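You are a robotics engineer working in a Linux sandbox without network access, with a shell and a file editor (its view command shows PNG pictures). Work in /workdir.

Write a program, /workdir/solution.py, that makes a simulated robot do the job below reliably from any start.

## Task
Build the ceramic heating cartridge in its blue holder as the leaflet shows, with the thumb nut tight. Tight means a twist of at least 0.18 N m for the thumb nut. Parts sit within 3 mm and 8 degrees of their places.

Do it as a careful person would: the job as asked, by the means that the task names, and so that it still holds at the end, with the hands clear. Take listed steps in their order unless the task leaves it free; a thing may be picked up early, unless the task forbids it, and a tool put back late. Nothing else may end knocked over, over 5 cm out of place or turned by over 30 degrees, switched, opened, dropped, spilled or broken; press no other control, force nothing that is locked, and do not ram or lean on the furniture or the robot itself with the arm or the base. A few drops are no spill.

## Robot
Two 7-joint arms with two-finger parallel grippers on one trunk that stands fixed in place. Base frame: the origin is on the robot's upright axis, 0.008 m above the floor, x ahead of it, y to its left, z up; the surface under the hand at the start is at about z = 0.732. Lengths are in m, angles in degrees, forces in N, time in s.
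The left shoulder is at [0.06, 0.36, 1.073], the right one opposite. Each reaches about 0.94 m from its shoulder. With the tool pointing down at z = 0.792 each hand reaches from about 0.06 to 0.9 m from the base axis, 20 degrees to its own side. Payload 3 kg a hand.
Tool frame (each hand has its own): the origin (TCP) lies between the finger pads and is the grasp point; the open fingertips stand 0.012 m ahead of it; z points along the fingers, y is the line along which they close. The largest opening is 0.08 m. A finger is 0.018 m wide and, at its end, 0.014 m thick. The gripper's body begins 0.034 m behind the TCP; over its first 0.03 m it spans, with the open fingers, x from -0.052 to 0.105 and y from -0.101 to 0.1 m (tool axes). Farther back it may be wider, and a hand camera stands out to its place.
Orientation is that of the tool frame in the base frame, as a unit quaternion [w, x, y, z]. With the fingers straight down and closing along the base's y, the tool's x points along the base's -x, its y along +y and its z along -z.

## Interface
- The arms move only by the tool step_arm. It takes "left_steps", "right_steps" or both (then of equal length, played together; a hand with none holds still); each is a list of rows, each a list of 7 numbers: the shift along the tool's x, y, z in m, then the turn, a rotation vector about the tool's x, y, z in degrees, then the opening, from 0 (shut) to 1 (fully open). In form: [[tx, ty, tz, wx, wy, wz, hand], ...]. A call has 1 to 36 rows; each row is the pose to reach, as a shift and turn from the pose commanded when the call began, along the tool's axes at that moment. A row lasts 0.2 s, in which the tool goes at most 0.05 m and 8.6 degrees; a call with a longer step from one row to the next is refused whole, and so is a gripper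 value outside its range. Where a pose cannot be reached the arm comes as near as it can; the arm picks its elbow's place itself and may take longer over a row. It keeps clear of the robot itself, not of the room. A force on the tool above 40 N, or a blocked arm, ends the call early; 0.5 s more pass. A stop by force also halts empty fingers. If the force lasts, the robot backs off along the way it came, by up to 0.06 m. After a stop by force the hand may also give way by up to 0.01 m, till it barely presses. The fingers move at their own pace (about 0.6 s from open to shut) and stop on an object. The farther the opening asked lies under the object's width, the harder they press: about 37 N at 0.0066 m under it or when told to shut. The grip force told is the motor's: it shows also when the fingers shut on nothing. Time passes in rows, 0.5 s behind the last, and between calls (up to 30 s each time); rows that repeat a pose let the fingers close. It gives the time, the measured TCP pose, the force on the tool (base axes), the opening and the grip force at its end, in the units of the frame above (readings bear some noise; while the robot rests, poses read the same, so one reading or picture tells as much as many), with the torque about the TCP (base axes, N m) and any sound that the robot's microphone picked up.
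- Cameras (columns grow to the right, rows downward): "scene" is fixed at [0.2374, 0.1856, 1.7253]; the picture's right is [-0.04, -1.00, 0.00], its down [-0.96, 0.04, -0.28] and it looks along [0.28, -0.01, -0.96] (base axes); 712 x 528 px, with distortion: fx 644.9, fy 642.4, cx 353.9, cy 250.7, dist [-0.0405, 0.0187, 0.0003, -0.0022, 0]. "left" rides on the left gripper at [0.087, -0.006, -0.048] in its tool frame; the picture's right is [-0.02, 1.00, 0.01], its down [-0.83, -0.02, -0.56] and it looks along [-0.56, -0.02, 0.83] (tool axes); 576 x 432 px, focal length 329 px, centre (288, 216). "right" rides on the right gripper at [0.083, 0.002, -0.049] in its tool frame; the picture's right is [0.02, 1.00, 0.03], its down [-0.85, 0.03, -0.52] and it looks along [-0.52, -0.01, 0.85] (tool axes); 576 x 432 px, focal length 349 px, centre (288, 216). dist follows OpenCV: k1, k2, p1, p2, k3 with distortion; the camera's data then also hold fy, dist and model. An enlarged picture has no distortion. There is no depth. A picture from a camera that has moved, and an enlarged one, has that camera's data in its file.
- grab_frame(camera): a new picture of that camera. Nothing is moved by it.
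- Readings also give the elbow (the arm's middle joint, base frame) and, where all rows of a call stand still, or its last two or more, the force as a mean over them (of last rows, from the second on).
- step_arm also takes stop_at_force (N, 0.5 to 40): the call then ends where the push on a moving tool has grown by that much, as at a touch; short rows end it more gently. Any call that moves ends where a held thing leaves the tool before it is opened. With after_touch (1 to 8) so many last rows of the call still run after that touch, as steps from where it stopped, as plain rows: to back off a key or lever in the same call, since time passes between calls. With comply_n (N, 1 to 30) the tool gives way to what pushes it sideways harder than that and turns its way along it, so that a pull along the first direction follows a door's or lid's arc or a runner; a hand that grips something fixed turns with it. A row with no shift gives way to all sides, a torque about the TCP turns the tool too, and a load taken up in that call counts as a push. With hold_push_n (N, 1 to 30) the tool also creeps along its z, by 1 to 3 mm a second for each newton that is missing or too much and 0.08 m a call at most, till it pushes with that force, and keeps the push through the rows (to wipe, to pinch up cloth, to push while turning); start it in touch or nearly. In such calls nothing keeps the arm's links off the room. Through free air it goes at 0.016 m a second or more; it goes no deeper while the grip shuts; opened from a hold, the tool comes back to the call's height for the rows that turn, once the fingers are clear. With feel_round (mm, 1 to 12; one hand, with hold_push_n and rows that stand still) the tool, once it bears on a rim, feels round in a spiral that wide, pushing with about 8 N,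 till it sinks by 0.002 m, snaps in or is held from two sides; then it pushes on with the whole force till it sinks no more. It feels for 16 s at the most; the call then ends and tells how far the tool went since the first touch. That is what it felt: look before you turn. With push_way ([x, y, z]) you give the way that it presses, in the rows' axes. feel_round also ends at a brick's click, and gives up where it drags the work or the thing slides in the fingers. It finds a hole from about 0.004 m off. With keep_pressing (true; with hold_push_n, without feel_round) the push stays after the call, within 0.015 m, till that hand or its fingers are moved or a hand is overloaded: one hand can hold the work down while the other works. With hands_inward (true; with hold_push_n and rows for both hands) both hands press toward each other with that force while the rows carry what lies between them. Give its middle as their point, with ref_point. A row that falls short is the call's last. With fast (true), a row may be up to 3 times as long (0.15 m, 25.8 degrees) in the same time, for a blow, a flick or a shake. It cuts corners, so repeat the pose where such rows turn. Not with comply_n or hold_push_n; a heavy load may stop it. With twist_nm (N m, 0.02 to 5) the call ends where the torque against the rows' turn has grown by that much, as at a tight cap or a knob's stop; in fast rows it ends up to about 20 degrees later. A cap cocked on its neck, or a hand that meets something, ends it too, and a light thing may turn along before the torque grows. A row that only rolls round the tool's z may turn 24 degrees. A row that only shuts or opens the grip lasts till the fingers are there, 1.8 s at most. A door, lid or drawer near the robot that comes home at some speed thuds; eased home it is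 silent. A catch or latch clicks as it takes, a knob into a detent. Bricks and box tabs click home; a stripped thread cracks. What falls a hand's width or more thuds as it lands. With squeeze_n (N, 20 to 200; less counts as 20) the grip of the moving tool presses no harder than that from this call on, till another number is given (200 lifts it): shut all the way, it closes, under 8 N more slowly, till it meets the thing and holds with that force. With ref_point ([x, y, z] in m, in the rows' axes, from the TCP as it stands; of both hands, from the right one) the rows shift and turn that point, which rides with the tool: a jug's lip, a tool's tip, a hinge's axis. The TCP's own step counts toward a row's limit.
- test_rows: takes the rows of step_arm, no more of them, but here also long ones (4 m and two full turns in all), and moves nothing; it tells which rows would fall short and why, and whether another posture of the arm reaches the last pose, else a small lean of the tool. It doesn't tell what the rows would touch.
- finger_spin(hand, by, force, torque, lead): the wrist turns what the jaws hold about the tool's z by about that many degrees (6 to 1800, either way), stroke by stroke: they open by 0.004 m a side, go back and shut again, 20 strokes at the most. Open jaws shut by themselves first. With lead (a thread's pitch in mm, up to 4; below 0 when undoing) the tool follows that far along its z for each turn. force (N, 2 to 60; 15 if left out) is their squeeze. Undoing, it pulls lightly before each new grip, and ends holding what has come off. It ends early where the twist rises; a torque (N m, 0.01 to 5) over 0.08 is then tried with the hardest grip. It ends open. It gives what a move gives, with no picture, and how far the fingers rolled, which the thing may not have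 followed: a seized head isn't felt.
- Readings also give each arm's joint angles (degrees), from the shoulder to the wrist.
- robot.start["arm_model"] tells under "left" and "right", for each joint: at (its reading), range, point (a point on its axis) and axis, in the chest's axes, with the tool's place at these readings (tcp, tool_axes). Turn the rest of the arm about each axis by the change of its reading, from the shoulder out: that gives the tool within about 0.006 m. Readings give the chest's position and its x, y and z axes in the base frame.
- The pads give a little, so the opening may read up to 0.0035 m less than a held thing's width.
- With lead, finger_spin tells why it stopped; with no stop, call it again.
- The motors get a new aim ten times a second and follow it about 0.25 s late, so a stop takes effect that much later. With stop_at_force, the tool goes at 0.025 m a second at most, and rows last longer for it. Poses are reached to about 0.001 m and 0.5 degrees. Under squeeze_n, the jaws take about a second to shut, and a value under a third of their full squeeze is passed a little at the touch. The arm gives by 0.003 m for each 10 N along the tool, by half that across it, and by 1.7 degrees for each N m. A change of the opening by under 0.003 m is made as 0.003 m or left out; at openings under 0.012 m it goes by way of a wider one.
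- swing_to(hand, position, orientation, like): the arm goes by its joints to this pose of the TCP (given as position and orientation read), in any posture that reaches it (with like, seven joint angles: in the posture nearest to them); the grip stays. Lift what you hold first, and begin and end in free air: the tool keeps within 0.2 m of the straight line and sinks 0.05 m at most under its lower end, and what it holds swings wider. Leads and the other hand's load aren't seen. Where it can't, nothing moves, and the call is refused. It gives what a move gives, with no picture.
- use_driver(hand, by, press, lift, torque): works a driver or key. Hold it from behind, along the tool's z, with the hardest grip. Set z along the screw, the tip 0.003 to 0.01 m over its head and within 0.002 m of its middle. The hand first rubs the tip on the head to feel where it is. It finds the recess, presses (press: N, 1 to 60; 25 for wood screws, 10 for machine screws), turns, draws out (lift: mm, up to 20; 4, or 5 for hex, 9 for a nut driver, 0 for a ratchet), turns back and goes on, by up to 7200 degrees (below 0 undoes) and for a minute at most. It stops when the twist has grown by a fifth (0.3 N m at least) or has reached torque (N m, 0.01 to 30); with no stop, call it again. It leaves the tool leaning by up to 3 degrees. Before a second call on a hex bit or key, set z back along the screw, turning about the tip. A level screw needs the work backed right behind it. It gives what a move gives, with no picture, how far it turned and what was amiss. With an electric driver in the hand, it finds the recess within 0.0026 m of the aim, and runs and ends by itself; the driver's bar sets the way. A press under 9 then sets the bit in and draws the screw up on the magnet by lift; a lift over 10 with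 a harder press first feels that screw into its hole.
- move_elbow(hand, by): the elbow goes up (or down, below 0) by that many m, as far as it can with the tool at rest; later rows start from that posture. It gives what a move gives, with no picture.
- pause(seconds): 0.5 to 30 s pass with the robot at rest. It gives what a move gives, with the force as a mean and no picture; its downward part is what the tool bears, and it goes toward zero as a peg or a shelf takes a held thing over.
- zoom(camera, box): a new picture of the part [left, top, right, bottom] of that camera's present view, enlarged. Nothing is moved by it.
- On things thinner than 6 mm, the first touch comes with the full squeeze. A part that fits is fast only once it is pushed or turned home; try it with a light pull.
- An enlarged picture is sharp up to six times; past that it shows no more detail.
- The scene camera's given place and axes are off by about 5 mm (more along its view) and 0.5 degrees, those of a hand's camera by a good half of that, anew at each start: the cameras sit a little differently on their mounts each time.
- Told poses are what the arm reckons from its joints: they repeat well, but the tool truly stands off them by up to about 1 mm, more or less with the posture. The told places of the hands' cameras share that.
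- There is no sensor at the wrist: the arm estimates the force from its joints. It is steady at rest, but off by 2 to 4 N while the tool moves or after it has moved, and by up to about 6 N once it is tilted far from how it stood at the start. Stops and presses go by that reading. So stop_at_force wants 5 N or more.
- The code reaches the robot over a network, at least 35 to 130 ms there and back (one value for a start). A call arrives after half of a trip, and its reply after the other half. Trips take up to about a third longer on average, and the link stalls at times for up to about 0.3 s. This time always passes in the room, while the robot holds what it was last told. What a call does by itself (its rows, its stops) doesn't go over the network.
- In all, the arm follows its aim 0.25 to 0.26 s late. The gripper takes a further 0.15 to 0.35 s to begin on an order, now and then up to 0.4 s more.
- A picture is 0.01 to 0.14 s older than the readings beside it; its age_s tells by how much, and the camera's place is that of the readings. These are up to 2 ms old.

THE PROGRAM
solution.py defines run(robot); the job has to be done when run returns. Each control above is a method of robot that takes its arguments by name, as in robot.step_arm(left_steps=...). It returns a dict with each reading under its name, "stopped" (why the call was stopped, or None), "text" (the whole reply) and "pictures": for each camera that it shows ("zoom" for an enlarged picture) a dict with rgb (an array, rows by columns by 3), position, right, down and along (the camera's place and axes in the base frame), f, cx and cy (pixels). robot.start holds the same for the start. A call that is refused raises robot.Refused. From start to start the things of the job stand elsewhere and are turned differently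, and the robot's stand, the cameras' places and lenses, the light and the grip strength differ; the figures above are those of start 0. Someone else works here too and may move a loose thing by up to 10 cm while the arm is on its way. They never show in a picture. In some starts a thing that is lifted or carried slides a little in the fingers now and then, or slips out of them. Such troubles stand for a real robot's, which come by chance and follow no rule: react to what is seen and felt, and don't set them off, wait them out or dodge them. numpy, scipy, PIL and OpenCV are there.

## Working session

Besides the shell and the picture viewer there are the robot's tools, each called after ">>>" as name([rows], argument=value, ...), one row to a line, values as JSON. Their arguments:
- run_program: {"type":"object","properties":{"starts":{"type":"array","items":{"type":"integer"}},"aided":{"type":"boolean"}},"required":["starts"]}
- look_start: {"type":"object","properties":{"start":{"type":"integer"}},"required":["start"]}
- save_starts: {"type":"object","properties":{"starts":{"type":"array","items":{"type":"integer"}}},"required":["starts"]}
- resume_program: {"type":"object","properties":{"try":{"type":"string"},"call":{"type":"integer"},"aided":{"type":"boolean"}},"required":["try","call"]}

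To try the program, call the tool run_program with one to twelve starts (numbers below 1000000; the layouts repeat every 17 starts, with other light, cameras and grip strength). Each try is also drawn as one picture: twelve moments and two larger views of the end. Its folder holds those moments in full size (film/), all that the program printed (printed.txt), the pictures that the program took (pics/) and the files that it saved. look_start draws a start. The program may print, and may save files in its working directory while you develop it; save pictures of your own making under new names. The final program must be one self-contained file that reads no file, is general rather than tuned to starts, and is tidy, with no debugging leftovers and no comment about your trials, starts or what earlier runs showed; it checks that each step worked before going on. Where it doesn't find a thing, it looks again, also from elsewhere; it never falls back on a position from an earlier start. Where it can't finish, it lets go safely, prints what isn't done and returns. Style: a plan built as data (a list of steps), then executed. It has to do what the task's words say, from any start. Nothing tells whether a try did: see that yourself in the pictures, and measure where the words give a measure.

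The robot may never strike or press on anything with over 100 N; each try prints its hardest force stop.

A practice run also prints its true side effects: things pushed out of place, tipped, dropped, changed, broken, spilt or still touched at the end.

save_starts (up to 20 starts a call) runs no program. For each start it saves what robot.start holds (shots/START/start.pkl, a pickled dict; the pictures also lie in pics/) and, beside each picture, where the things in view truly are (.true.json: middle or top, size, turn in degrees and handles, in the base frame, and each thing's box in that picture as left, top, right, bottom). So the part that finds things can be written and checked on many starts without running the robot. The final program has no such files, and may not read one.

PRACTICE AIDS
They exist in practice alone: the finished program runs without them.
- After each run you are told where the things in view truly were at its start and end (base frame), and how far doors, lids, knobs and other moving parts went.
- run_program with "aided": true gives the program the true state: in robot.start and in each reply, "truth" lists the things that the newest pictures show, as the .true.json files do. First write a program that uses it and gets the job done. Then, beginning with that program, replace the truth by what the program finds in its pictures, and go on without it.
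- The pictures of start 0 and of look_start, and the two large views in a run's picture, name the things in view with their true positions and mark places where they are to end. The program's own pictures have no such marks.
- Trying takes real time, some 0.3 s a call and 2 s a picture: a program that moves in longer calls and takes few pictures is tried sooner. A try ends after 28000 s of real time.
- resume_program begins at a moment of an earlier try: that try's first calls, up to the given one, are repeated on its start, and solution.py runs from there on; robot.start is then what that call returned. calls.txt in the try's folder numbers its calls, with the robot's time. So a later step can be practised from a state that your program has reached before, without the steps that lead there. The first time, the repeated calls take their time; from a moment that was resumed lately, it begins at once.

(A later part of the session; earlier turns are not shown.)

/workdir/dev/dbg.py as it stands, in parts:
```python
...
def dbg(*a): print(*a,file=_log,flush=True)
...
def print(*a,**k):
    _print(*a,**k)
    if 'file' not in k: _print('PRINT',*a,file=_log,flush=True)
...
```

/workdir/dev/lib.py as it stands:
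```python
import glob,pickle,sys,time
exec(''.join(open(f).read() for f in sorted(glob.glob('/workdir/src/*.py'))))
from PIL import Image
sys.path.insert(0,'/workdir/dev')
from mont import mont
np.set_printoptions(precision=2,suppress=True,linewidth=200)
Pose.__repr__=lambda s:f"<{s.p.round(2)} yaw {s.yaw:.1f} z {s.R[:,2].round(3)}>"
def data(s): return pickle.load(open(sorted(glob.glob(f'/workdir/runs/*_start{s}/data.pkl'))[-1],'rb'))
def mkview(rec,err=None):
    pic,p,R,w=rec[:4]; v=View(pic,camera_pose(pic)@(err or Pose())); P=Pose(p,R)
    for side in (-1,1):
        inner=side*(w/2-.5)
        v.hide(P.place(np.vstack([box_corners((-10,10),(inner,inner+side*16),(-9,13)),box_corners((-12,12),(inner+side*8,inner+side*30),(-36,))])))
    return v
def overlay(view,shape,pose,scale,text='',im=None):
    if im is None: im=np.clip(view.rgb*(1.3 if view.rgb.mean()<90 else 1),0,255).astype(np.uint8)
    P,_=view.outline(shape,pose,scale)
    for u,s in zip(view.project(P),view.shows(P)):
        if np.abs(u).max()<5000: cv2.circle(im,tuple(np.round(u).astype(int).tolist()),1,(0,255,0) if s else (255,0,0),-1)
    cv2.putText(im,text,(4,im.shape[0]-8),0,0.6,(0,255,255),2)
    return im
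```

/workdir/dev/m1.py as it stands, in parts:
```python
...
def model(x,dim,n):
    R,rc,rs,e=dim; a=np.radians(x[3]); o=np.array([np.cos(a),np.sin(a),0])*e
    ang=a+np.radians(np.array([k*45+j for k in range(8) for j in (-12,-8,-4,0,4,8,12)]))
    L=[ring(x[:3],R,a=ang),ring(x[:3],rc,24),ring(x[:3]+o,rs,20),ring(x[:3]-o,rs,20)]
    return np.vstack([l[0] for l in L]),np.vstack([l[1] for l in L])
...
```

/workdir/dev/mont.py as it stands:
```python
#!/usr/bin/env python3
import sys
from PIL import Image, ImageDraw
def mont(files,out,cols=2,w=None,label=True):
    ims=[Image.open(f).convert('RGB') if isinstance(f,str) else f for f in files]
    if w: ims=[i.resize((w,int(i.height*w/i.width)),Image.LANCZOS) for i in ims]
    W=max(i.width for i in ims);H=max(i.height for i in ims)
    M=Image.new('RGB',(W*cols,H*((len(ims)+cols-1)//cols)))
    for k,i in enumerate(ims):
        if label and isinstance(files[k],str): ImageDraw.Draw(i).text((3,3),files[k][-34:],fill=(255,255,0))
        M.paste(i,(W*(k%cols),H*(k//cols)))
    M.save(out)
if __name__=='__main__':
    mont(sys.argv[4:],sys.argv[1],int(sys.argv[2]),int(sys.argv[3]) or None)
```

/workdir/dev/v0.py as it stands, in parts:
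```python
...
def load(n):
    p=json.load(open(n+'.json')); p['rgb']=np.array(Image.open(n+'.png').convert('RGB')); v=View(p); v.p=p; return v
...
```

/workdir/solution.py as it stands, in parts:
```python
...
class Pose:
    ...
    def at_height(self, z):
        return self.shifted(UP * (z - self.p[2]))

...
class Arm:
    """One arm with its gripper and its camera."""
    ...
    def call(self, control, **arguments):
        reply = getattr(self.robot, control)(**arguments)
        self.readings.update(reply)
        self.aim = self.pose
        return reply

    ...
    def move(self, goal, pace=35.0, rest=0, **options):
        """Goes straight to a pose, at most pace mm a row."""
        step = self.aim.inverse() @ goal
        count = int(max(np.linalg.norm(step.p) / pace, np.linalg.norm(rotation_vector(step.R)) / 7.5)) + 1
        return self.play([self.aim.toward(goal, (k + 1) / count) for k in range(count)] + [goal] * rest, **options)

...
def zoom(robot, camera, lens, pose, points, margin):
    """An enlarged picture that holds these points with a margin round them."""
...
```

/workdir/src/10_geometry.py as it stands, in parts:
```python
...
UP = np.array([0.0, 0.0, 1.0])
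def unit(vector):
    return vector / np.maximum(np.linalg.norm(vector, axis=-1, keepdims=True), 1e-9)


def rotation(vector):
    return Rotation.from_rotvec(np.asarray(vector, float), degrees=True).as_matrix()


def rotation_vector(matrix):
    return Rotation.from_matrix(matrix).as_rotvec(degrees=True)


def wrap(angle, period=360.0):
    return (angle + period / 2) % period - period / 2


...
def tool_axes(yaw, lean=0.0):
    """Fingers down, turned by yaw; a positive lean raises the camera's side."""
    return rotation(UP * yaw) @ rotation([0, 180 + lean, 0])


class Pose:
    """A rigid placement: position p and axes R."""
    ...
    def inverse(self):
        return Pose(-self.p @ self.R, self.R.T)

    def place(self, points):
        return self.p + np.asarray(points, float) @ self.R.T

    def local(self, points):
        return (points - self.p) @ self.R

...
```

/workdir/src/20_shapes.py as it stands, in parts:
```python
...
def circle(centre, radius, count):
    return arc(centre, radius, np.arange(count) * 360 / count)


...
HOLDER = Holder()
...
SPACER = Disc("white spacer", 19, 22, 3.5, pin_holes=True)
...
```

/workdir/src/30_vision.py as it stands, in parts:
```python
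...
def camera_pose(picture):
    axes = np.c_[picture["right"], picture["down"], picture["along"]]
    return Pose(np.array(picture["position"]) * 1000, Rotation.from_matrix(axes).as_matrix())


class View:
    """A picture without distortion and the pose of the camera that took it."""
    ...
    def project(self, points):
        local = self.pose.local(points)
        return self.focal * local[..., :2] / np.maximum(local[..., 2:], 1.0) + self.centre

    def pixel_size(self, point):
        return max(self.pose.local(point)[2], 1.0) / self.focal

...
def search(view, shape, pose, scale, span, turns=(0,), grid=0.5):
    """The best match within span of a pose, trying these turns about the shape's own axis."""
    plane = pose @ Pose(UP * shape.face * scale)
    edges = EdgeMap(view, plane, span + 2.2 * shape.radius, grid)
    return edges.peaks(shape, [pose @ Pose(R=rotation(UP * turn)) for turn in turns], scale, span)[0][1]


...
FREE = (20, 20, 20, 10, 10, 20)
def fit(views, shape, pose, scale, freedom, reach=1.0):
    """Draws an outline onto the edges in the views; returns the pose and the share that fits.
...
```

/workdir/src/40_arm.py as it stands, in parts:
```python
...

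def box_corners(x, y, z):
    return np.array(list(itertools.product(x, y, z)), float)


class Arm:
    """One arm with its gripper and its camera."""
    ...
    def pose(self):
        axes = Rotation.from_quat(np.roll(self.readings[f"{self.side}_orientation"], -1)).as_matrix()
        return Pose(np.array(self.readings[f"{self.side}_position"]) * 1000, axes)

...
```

View /tmp/m.png

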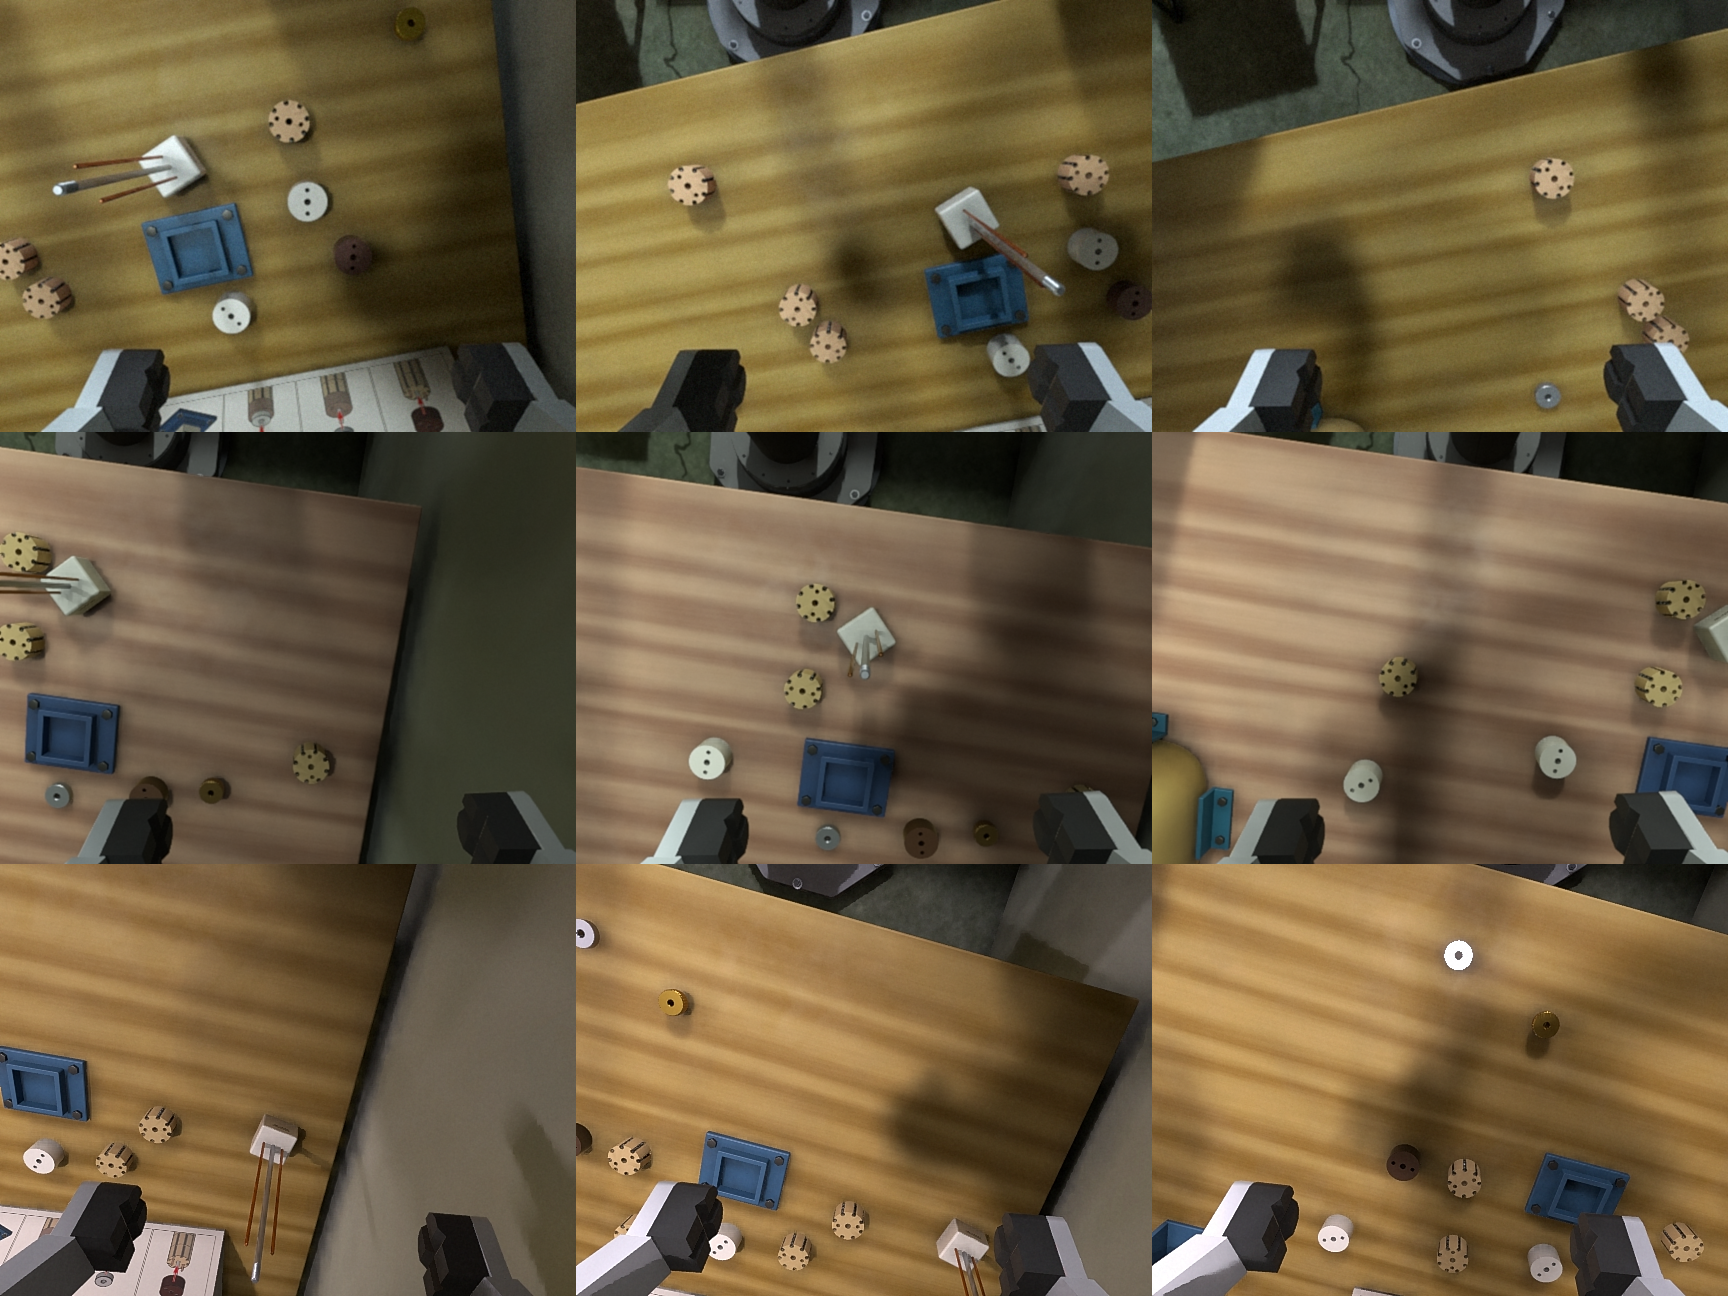

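```bash
cd /workdir && cat > src/35_body.py <<'EOF'


# ---------------------------------------------------------------- the robot's own body

def box_corners(x, y, z):
    return np.array(list(itertools.product(x, y, z)), float)


def hand_boxes(opening):
    """The hand as boxes (x range, y range, z range) in the tool frame."""
    gap = opening / 2
    fingers = [box for side in (-1, 1) for box in (
        ((-9, 9), sorted((side * gap, side * (gap + 14))), (-10, 12)),
        ((-11, 11), sorted((side * (gap + 4), side * (gap + 27))), (-36, -10)))]
    body = [((-20, 20), (-101, 101), (-60, -35)), ((-34, 32), (-104, 104), (-135, -60)),
            ((-52, -20), (-20, 20), (-92, -39))]
    camera = [((32, 55), (-9, 9), (-108, -82)), ((55, 76), (-9, 9), (-96, -70)), ((75, 115), (-24, 24), (-88, -45))]
    return np.array(fingers + body + camera, float)


class Linkage:
    """The joints of one arm. Its methods work on many postures at once."""

    LINK_RADII = np.array([60, 60, 60, 60, 50, 35, 35, 52, 55, 48, 50, 50, 45])

    def __init__(self, model, chest, side):
        self.inward = -1 if side == "left" else 1
        self.at, self.limits = np.array(model["at"]), np.array(model["range"]).T
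        self.points = chest.place(np.array(model["point"]) * 1000)
        self.axes = unit(np.array(model["axis"]) @ chest.R.T)
        self.tool = chest @ Pose(np.array(model["tcp"]) * 1000, np.array(model["tool_axes"]).T)

    def forward(self, joints):
        """The joints' points and axes, and the tool's position and axes."""
        R, shift, points, axes = np.tile(np.eye(3), (len(joints), 1, 1)), 0, [], []
        for point, axis, angles in zip(self.points, self.axes, (joints - self.at).T):
            points.append(R @ point + shift)
            axes.append(R @ axis)
            R = R @ rotation(np.outer(angles, axis))
            shift = points[-1] - R @ point
        return np.array(points), np.array(axes), R @ self.tool.p + shift, R @ self.tool.R

    def follow(self, joints, positions, rotations):
        """The postures that the least turn of the joints leads to, and whether they get there."""
        for _ in range(4):
            points, axes, p, R = self.forward(joints)
            error = np.c_[(positions - p) / 300, np.radians(rotation_vector(rotations @ R.swapaxes(1, 2)))]
            slopes = np.dstack([np.cross(axes, p - points) / 300, axes]).transpose(1, 2, 0)
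            pull = np.linalg.solve(slopes @ slopes.swapaxes(1, 2) + 1e-3 * np.eye(6), error[..., None])
            joints = np.clip(joints + np.clip(np.degrees(slopes * pull).sum(axis=1), -25, 25), *self.limits)
        return joints, np.linalg.norm(error, axis=1) < 0.004

    def links(self, joints):
        """The centres of balls of LINK_RADII that cover the arm from the elbow to the flange."""
        points, axes, p, R = self.forward(joints)
        elbow, wrist, across = points[3], points[4], axes[5] * self.inward
        back = axes[4] * np.sign(np.sum(axes[4] * (elbow - wrist), axis=1, keepdims=True))
        knuckle = p - R[..., 2] * np.sum(R[..., 2] * (p - wrist), axis=1, keepdims=True)
        forearm = [(300, 0), (220, 0), (180, 45), (130, 80), (70, 90), (0, 70), (0, 0)]
        return np.stack([elbow - 55 * axes[3], elbow + 55 * axes[3],
                         *(wrist + back * behind + across * beside for behind, beside in forearm),
                         (wrist + knuckle) / 2, *(knuckle + R[..., 2] * ahead for ahead in (-35, 15, 65))], axis=1)
EOF
python3 - <<'EOF'
import re
s=open('/workdir/src/40_arm.py').read()
s=s.replace('''def box_corners(x, y, z):
    return np.array(list(itertools.product(x, y, z)), float)


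''','')
open('/workdir/src/40_arm.py','w').write(s)
EOF
cat > /tmp/a.py <<'EOF'
exec(open('/workdir/dev/lib.py').read())
import re
S=pickle.load(open('/workdir/shots/0/start.pkl','rb'))
ch=Pose(np.array(S['chest position'])*1e3,np.array(S['chest axes']).T)
K=Linkage(S['arm_model']['left'],ch,'left')
rec=[]
for l in open('/workdir/runs/008_start0/log.txt'):
    m=re.search(r'left step_arm.* p=\[(.*?)\] yaw (\S+) lean (\S+) .*q=\[(.*?)\]',l)
    if m: rec.append((np.array(m[1].split(),float),float(m[2]),float(m[3]),np.array(m[4].split(),float)))
for a,b in zip(rec,rec[1:]):
    if np.linalg.norm(a[0]-b[0])<100 and abs(a[1]-b[1])<30: continue
    q=a[3][None]; ya,yb=wrap(a[1]+60)-60,wrap(b[1]+60)-60
    for t in np.linspace(0,1,13):
        q,ok=K.follow(q,(a[0]+t*(b[0]-a[0]))[None],tool_axes(ya+t*(yb-ya),a[2]+t*(b[2]-a[2]))[None])
    P=K.forward(b[3][None])[0][:,0]; n=unit(np.cross(UP,P[4]-P[0]))
    print(b[0],b[1],b[2],b[3],(q[0]-b[3]).round(0),ok,'err',np.linalg.norm(K.links(q)-K.links(b[3][None]),axis=2).max().round(1),'elbow off',((P[3]-P[0])@n).round())
ims=[]
for s in (10,11,18,1,13,4):
    S=pickle.load(open(f'/workdir/shots/{s}/start.pkl','rb'))
    recs=[(S['pictures']['scene'],S['left_joint angles'],S['right_joint angles'])]
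    if s in(1,4): recs=data(s)['scene'][1:]
    for pic,ql,qr in recs:
        v=View(pic,camera_pose(pic)); im=v.rgb.copy()
        for side,q in (('left',ql),('right',qr)):
            K=Linkage(S['arm_model'][side],Pose(np.array(S['chest position'])*1e3),side); q=np.array(q)[None]
            for c,r in zip(K.links(q)[0],K.LINK_RADII):
                if v.pose.local(c)[2]>80: cv2.circle(im,tuple(v.project(c).astype(int).tolist()),int(r/v.pixel_size(c)),(0,255,0),1)
            _,_,p,R=K.forward(q)
            for b in hand_boxes(80): cv2.polylines(im,[cv2.convexHull(v.project(Pose(p[0],R[0]).place(box_corners(*b))).astype(np.int32))],True,(255,0,0))
        ims.append(Image.fromarray(im))
mont(ims,'/tmp/m.png',3,640)
EOF
python3 /tmp/a.py
```

```text
[436.1  45.4 861.9] 0.0 0.0 [ 14.  13.  25. 139. -11.  30.  48.] [-1.  0.  0.  0. -0. -1.  0.] [ True] err 2.9 elbow off 28.0
[491.5  30.2 839.6] 50.2 0.0 [ 23.  22.  13. 128. -10.  31.  94.] [ 0. -0.  1.  1.  0. -1.  1.] [ True] err 7.7 elbow off 23.0
[546.4  63.4 897.9] -30.2 29.9 [  8.  37.  28.  94. -14.  83.  10.] [-0. -0.  1.  0. -0.  1.  1.] [ True] err 1.6 elbow off 56.0
[503.   31.8 828.2] -90.4 0.1 [ -1.  30.  36. 125. -32.  34. -32.] [-2.  0.  1.  0. -1.  1.  1.] [ True] err 4.6 elbow off 79.0
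[426.3  77.4 873.4] -139.7 9.9 [-14.  11.  51. 144. -36.  32. -72.] [ 1. -0. -1. -0.  1. -0. -1.] [ True] err 2.6 elbow off 45.0
[ 427.5   77.  1002.5] -139.7 9.9 [ -12.  -16.   52.  141.    4.   47. -103.] [-0.  0. -0.  0. -0. -0. -0.] [ True] err 3.7 elbow off -68.0
[ 554.   224.4 1001.5] 0.3 20.3 [-34.  15.  51. 114.  -6.  76.  20.] [-2.  0.  2.  0. -0.  0.  1.] [ True] err 4.4 elbow off 52.0
[555.5 224.5 857.2] -0.5 20.0 [-28.  31.  44. 119. -18.  60.  27.] [ 0. -0. -1. -0. -0. -0. -1.] [ True] err 6.0 elbow off 92.0
[ 554.9  224.8 1002. ] -0.4 20.0 [-35.  15.  51. 114.  -6.  76.  20.] [-0. -0.  1.  0. -0. -0. -0.] [ True] err 7.7 elbow off 52.0
[ 580.7  374.2 1001.1] 55.2 0.1 [-43.   0.  41. 130.   0.  50.  53.] [-2.  0.  2. -1. -0.  1.  1.] [ True] err 5.9 elbow off 0.0
[539.6 213.5 964.9] 1.9 0.0 [-35.   1.  52. 135.   0.  44.  19.] [-2. -0.  2. -0. -1.  0.  1.] [ True] err 2.0 elbow off 4.0
[ 449.6   93.  1002.2] 84.0 45.1 [-33. -16.  54. 145.  73.  60.  56.] [ 1.  0. -1. -0. -0. -0.  1.] [ True] err 5.0 elbow off -70.0
[449.7  92.2 804.4] 83.9 45.0 [-26.  33.  52. 141.  70.  20.  35.] [-1.  0.  0. -0.  1. -1. -1.] [ True] err 4.6 elbow off 129.0
[ 454.9   32.1 1002.3] 84.0 44.9 [-28.  -8.  58. 140.  72.  50.  62.] [-2. -0.  2. -0.  0.  0.  0.] [ True] err 3.3 elbow off -36.0
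[ 491.8  211.1 1000.9] 1.9 45.2 [-31.  24.  50. 108.   0.  99.  25.] [ 0. -0. -0. -0. -0. -0.  0.] [ True] err 3.5 elbow off 74.0
[ 554.1   37.3 1002.4] 75.2 45.5 [-25.  17.  51. 121.  44.  50.  69.] [-0.  0.  0.  0. -0. -1.  0.] [ True] err 1.8 elbow off 60.0
[554.   38.6 805. ] 75.1 45.1 [-16.  43.  42. 120.  38.  29.  58.] [ 0.  0.  0. -1.  1. -0. -0.] [ True] err 5.0 elbow off 120.0
[ 547.9  -21.9 1002.7] 74.9 45.1 [-16.  20.  49. 118.  42.  45.  75.] [-0.  0. -0. -0.  0. -1. -1.] [ True] err 4.3 elbow off 67.0
[ 490.7  205.1 1000.6] 6.5 45.0 [-31.  22.  48. 109.   3.  97.  27.] [ 2. -0. -2.  0.  1. -0. -0.] [ True] err 7.9 elbow off 67.0
[ 464.8  303.3 1001.4] -30.1 -0.4 [-30. -24.  38. 149.  19.  51. -36.] [-0.  0.  0.  0. -0. -0. -1.] [ True] err 5.4 elbow off -84.0
[463.4 305.  829.2] -29.9 0.4 [-35.  10.  39. 154. -19.  20.  -8.] [-2.  0.  2. -0. -1. -0.  1.] [ True] err 3.1 elbow off 35.0
[ 455.1  297.1 1002.1] -30.1 0.1 [-34. -27.  43. 150.  23.  53. -39.] [-2. -1.  2.  0.  1.  0. -1.] [ True] err 6.6 elbow off -104.0
[ 541.   209.2 1001.8] -57.1 0.1 [-35.  -4.  52. 132.   4.  50. -43.] [-2. -0.  2.  0.  0.  0.  0.] [ True] err 3.8 elbow off -16.0
[ 682.3   70.9 1000.8] -30.4 0.1 [ -9.  35.  43.  89. -26.  66.   9.] [ 1. -0. -1.  0.  1. -0. -0.] [ True] err 2.3 elbow off 74.0
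[683.4  69.7 829.2] -29.9 0.1 [ -5.  49.  36.  92. -35.  50.  14.] [ 1.  0. -1.  0.  1.  0.  0.] [ True] err 4.4 elbow off 85.0
[ 674.7   62.2 1001.7] -29.9 -0.1 [ -9.  35.  44.  90. -26.  66.  11.] [ 0. -1. -1.  0.  1. -1. -1.] [ True] err 3.2 elbow off 76.0
[ 540.3  212.1 1001.9] -37.3 -0.3 [-35.  -5.  52. 133.   4.  50. -23.] [-3.  0.  3. -0.  1. -0. -1.] [ True] err 4.5 elbow off -20.0
[ 644.3  265.  1002.4] -150.1 0.1 [ -42.   19.   55.  114.  -19.   56. -128.] [ 0.  0. -0. -0.  0.  0. -0.] [ True] err 2.6 elbow off 68.0
[643.1 266.1 829.1] -149.9 0.1 [ -31.   37.   41.  116.  -38.   41. -116.] [ 0. -0. -1.  0.  1. -1. -0.] [ True] err 4.7 elbow off 99.0
[ 641.6  275.9 1001.9] -149.7 -0.1 [ -45.   19.   57.  115.  -19.   56. -129.] [ 1. -0. -1. -1.  1.  0.  0.] [ True] err 3.9 elbow off 70.0
[ 540.1  214.  1001.9] -119.7 0.3 [ -45.   -6.   61.  133.    7.   50. -108.] [-1. -0.  2. -0. -0.  0.  0.] [ True] err 5.3 elbow off -27.0
[ 611.1  117.5 1001.2] 160.1 -20.3 [ -21.   40.   58.   90.  -27.   89. -158.] [-0. -0.  0. -0. -0.  0.  0.] [ True] err 4.7 elbow off 105.0
[612.1 117.5 826.8] 159.7 -19.9 [ -17.   53.   50.   94.  -38.   74. -154.] [ 1. -0. -1.  1.  1. -1. -1.] [ True] err 7.0 elbow off 121.0
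[ 588.6  141.5 1001.9] 160.2 -19.8 [ -28.   35.   62.   98.  -26.   86. -159.] [-1. -0. -0.  0.  0. -0.  0.] [ True] err 6.3 elbow off 109.0
[ 538.3  211.3 1002. ] -21.9 -19.5 [-52. -26.  71. 144.  48.  33. -39.] [-2. -1.  2. -1.  2.  1. -2.] [ True] err 7.6 elbow off -130.0
[ 425.   146.5 1001.9] -29.8 -0.4 [-37. -39.  65. 145.  41.  60. -30.] [-0.  1.  0. -0. -0.  0. -0.] [ True] err 3.1 elbow off -185.0
[424.9 145.3 825.3] -30.0 0.6 [-76. -29. 115. 147.  55.  33. -38.] [-0.  0.  0.  0. -1. -0.  0.] [ True] err 2.3 elbow off -135.0
[ 417.5  139.4 1001.7] -30.4 -0.1 [-34. -37.  63. 145.  39.  59. -28.] [ 1.  1. -0.  1. -1. -0.  1.] [ True] err 7.5 elbow off -175.0
[ 538.8  212.  1001.9] 54.8 -0.3 [-73. -41.  83. 130.  46.  65.  40.] [ 0. -0. -0. -0. -0. -0. -1.] [ True] err 4.0 elbow off -189.0
[ 749.8    8.  1003.1] -30.0 -20.1 [-115.  -48.  127.   82.   49.   51.  -28.] [-1.  1.  2.  1. -1. -1.  1.] [ True] err 4.8 elbow off -99.0
[749.8   7.3 812.2] -29.7 -20.3 [-121.  -63.  139.   81.   61.   36.  -35.] [-0.  0. -0. -0. -0.  0.  0.] [ True] err 4.3 elbow off -96.0
[ 762.4  -11.8 1001.8] -29.9 -20.0 [-117.  -52.  127.   76.   50.   54.  -25.] [-0. -0.  0. -1.  0. -0. -0.] [ True] err 4.1 elbow off -94.0
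[ 540.1  213.5 1000.9] -76.7 -20.3 [-105.   12.  119.  140.   12.   37.  -73.] [ 4.  2. -5.  0. -3. -0.  3.] [ True] err 15.4 elbow off 56.0
[ 689.4  154.4 1002.6] -99.8 -0.4 [-116.  -36.  124.   95.   33.   66. -101.] [-1. -0. -0.  0. -0.  0. -0.] [ True] err 9.4 elbow off -100.0
[688.3 152.9 825.4] -100.0 0.1 [-123.  -51.  135.   98.   45.   51. -107.] [-0.  1.  0.  0. -1. -0. -0.] [ True] err 3.7 elbow off -114.0
[ 678.9  158.6 1001.9] -100.1 -0.3 [-115.  -34.  124.   98.   31.   65. -101.] [ 0. -0. -1.  0.  1. -0. -0.] [ True] err 6.9 elbow off -99.0
[ 539.2  211.5 1002.2] -90.5 -0.2 [-61. -13.  76. 132.  16.  52. -85.] [ 2.  2. -1.  1. -2. -1.  1.] [ True] err 7.8 elbow off -65.0
[539.9 214.3 952.3] -135.0 -0.1 [ -84.  -10.  101.  135.   15.   44. -129.] [-7.  4.  7.  0. -6. -1.  4.] [ True] err 20.8 elbow off -50.0
```

View /tmp/m.png

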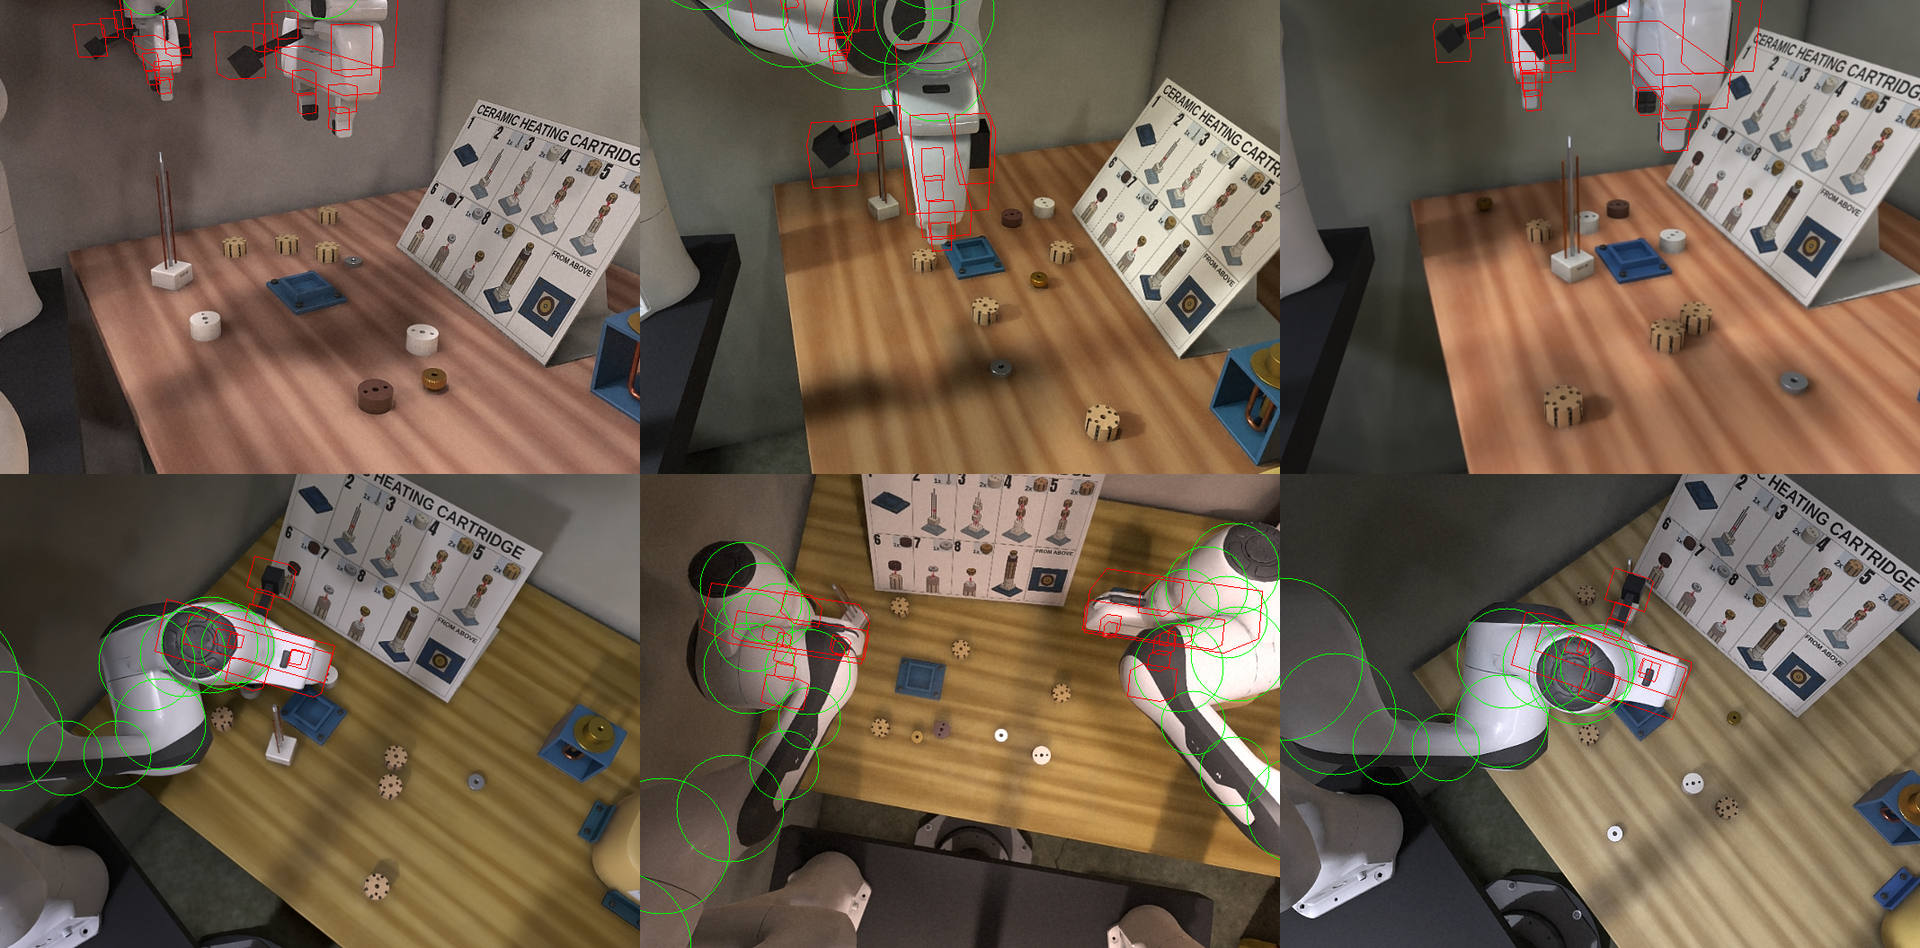

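```bash
cd /workdir && cat > /tmp/a.py <<'EOF'
exec(open('/workdir/dev/lib.py').read())
def cal(recs,shape,Z,s0):
    top=recs[0]; pose=Pose([top[0],top[1],Z]); obs=[]; sups=[]
    for r in recs[1:]:
        v=mkview(r)
        p=search(v,shape,pose,s0,12,range(0,180,3),grid=.5 if shape is SPACER else 1); p,sup=fit([v],shape,p,s0,FREE,2.5); p,sup=fit([v],shape,p,s0,FREE,1.)
        sups.append(round(sup,2)); obs.append((v.pose,v.pose.inverse()@p@Pose(UP*shape.face*s0)))
        if shape is HOLDER and len(obs) in(1,3): ims.append(Image.fromarray(overlay(v,shape,p,s0)))
    def res(y):
        m=Pose(y[:3],rotation(y[3:6])); P=[t@m@Pose(o.p*y[6],o.R) for t,o in obs]
        X=np.array([p.p for p in P]); Y=np.array([wrap(p.yaw-P[0].yaw,180) for p in P])
        return np.r_[(X-X.mean(0)).ravel()/.3,(Y-Y.mean())/.2,np.degrees([p.R[:2,2] for p in P]).ravel()/.4,y[:3]/3,y[3:6]/.3]
    y=least_squares(res,[0,0,0,0,0,0,1.]).x; m=Pose(y[:3],rotation(y[3:6]))
    X=np.array([(t@m).place(o.p*y[6]) for t,o in obs])
    print('  ',shape.name,y[:6],'s %.4f'%(y[6]*s0),'Z %.2f'%(X[:,2].mean()-shape.face*s0*y[6]),X.std(0),sups)
ims=[]
for s in range(1,10):
    D=data(s); h=[t for t in D['truth'] if t['name']=='terminal head'][0]; Z=h['foot_top_z'][0]*1e3; s0=h['size'][2]/.2
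    print(s,Z,s0)
    cal(D['cal']['holder'],HOLDER,Z,s0); cal(D['cal']['spacer'],SPACER,Z,s0)
mont(ims[:2]+ims[4:6]+ims[10:12],'/tmp/m.png',3)
EOF
python3 /tmp/a.py
```

```text
1 738.0 1.065
   blue holder [-2.57 -2.19 -4.63 -0.02 -0.09 -0.22] s 1.0643 Z 737.30 [0.29 0.28 0.19] [0.8, 0.89, 0.91, 0.87, 0.86]
   white spacer [-2.09 -1.01 -3.86  0.16 -0.18 -0.19] s 1.0685 Z 737.19 [0.22 0.27 0.2 ] [0.99, 1.0, 1.0, 0.99, 1.0]
2 731.0 1.0299999999999998
   blue holder [-1.59  0.02 -4.37 -0.21  0.   -0.24] s 1.0205 Z 732.52 [0.16 0.24 0.2 ] [0.95, 0.83, 0.82, 0.95, 0.94]
   white spacer [-0.03  1.71 -4.33  0.08 -0.25 -0.16] s 1.0302 Z 731.42 [0.12 0.27 0.3 ] [0.97, 1.0, 1.0, 0.99, 0.99]
3 746.0 0.945
   blue holder [-0.84 -1.9   1.09  0.16 -0.12 -0.13] s 0.9410 Z 746.44 [0.09 0.12 0.31] [0.96, 0.95, 0.92, 0.84, 0.95]
   white spacer [-0.74  1.28 -0.02  0.68 -0.14 -0.09] s 0.9499 Z 745.56 [0.14 0.06 0.49] [1.0, 0.99, 0.98, 0.98, 1.0]
4 734.0 0.985
   blue holder [-1.88  0.07 -2.17 -0.24  0.14  0.38] s 0.9789 Z 734.40 [0.23 0.69 0.3 ] [0.97, 0.92, 0.91, 0.89, 0.86]
   white spacer [-3.3   1.51 -2.24 -0.02  0.36  0.29] s 0.9826 Z 734.32 [0.23 0.48 0.22] [1.0, 0.99, 0.99, 0.99, 1.0]
5 747.0 0.985
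   blue holder [-1.76 -5.54  2.41 -0.01  0.37 -0.18] s 0.9816 Z 747.87 [0.09 0.27 0.28] [0.96, 0.94, 0.91, 0.88, 0.87]
   white spacer [-1.39 -4.37  3.29  0.24  0.41 -0.03] s 0.9907 Z 745.61 [0.14 0.17 0.23] [1.0, 0.99, 1.0, 0.99, 1.0]
6 735.0 1.005
   blue holder [-0.04 -1.78  4.78 -0.06 -0.01 -0.36] s 0.9980 Z 734.76 [0.13 0.09 0.17] [0.95, 0.85, 0.77, 0.85, 0.88]
   white spacer [-0.13 -0.58  2.69  0.12  0.01 -0.28] s 1.0087 Z 735.23 [0.06 0.19 0.07] [0.99, 0.98, 0.99, 0.99, 1.0]
7 745.0 0.985
   blue holder [ 2.33 -4.84 -1.93 -0.27 -0.11  0.34] s 0.9780 Z 744.96 [0.1  0.13 0.32] [0.9, 0.97, 0.96, 0.94, 0.9]
   white spacer [ 1.8  -3.71 -1.47 -0.08 -0.05  0.17] s 0.9829 Z 744.38 [0.06 0.11 0.05] [1.0, 0.99, 0.99, 1.0, 0.99]
8 730.0 0.985
   blue holder [-1.75 -2.38  4.11 -0.14  0.03 -0.15] s 0.9776 Z 731.19 [0.1  0.31 0.45] [0.93, 0.88, 0.95, 0.91, 0.95]
   white spacer [-0.54 -1.28  3.59  0.09 -0.18 -0.  ] s 0.9854 Z 730.21 [0.05 0.13 0.11] [1.0, 1.0, 1.0, 1.0, 1.0]
9 743.0 1.0499999999999998
   blue holder [-0.83 -1.15  2.37 -0.25 -0.26  0.09] s 1.0506 Z 742.98 [0.1  0.13 0.24] [0.85, 0.9, 0.92, 0.95, 0.79]
   white spacer [-1.25 -0.24  1.73 -0.11 -0.19  0.03] s 1.0555 Z 743.32 [0.15 0.2  0.14] [1.0, 0.99, 1.0, 0.91, 0.99]
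```

View /tmp/m.png

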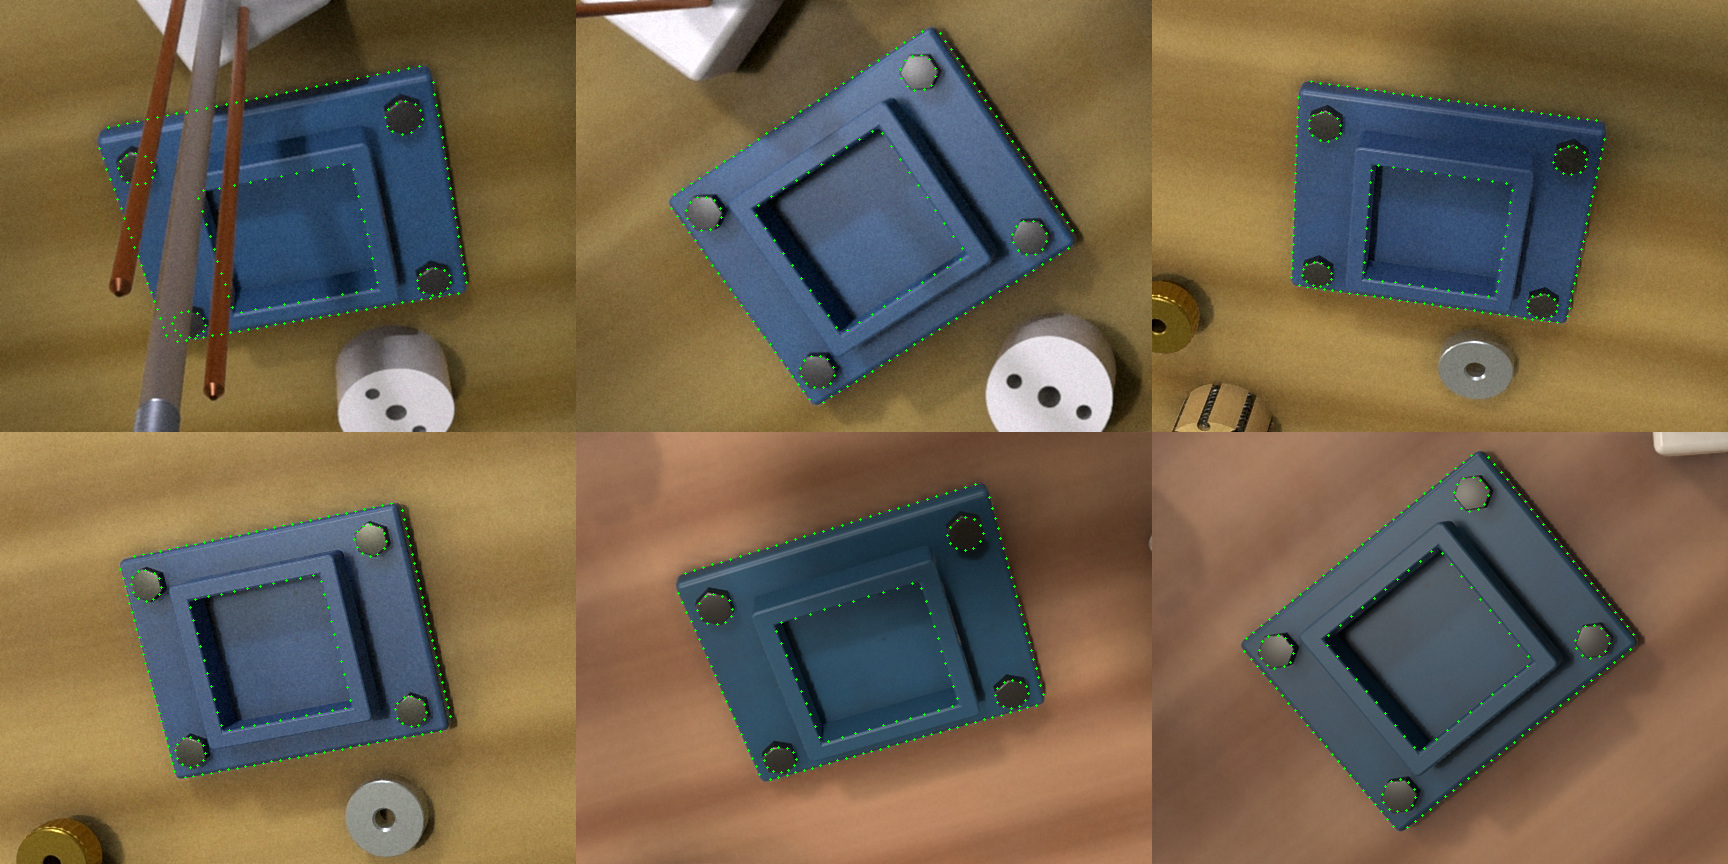

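```bash
cd /workdir && mkdir -p old && for s in 1 2 3 4 5 6 7 8 9; do mv runs/009_start$s/data.pkl old/data$s.pkl; done; cat > dev/t3.py <<'EOF'

def run(robot):
    S=dict(robot.start); L=Arm(robot,'left',S); Rr=Arm(robot,'right',S)
    D={'wide':[],'zoom':[], 'start':{k:v for k,v in robot.start.items() if k!='pictures'}}
    T={}
    def note(r):
        for t in r['truth']: T[(t['name'],round(t['centre'][0],2),round(t['centre'][1],2))]=t
    note(robot.start)
    Rr.move(Rr.pose.at_height(1100)); Rr.move(Pose([380,-440,1100],tool_axes(0)))
    L.move(L.pose.at_height(1060)); y0=L.pose.p[1]
    ys=np.linspace(y0-60,-100,7)
    for k,(y,lean) in enumerate([(y,0) for y in ys]+[(y,28) for y in ys[::-2]]):
        L.move(Pose([560-40*(k%2)-lean*2,y,1060],tool_axes(0,lean)))
        r=robot.grab_frame(camera='left'); note(r)
        D['wide'].append((r['pictures']['left'],L.pose.p,L.pose.R,L.width))
        if k in (0,3,6,8,10):
            for t in r['truth']:
                if t['name'].split()[0] in('white','wound','brown','thick','thumb','terminal') and abs(t['centre'][1]*1e3-y)<200:
                    p=np.array([t['centre'][0]*1e3,t['centre'][1]*1e3,t['foot_top_z'][0]*1e3+15])
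                    D['zoom'].append((zoom(robot,'left',L.lens,L.pose@L.mount,p,45),L.pose.p,L.pose.R,L.width,t))
    D['truth']=list(T.values()); D['end']=dict(S); D['end'].pop('pictures',0)
    _pk.dump(D,open('data.pkl','wb'))
    K=Linkage(robot.start['arm_model']['left'],Pose(np.array(S['chest position'])*1e3),'left')
    L.move(Pose([560,150,1050],tool_axes(-90,20)))
    for d in (20,-20):
        q=L.joints[None]+[d,0,-d,0,0,0,0]; q,ok=K.follow(q,L.pose.p[None],L.pose.R[None]); dbg('want',q)
        L.call('swing_to',hand='left',position=S['left_position'],orientation=S['left_orientation'],like=q[0].tolist())
    try: L.call('move_elbow',hand='left',by=0.2)
    except Exception as e: dbg('refused',e)
EOF
cat src/[0-4]*.py dev/dbg.py dev/t3.py > solution.py
```

```text
(no output)
```

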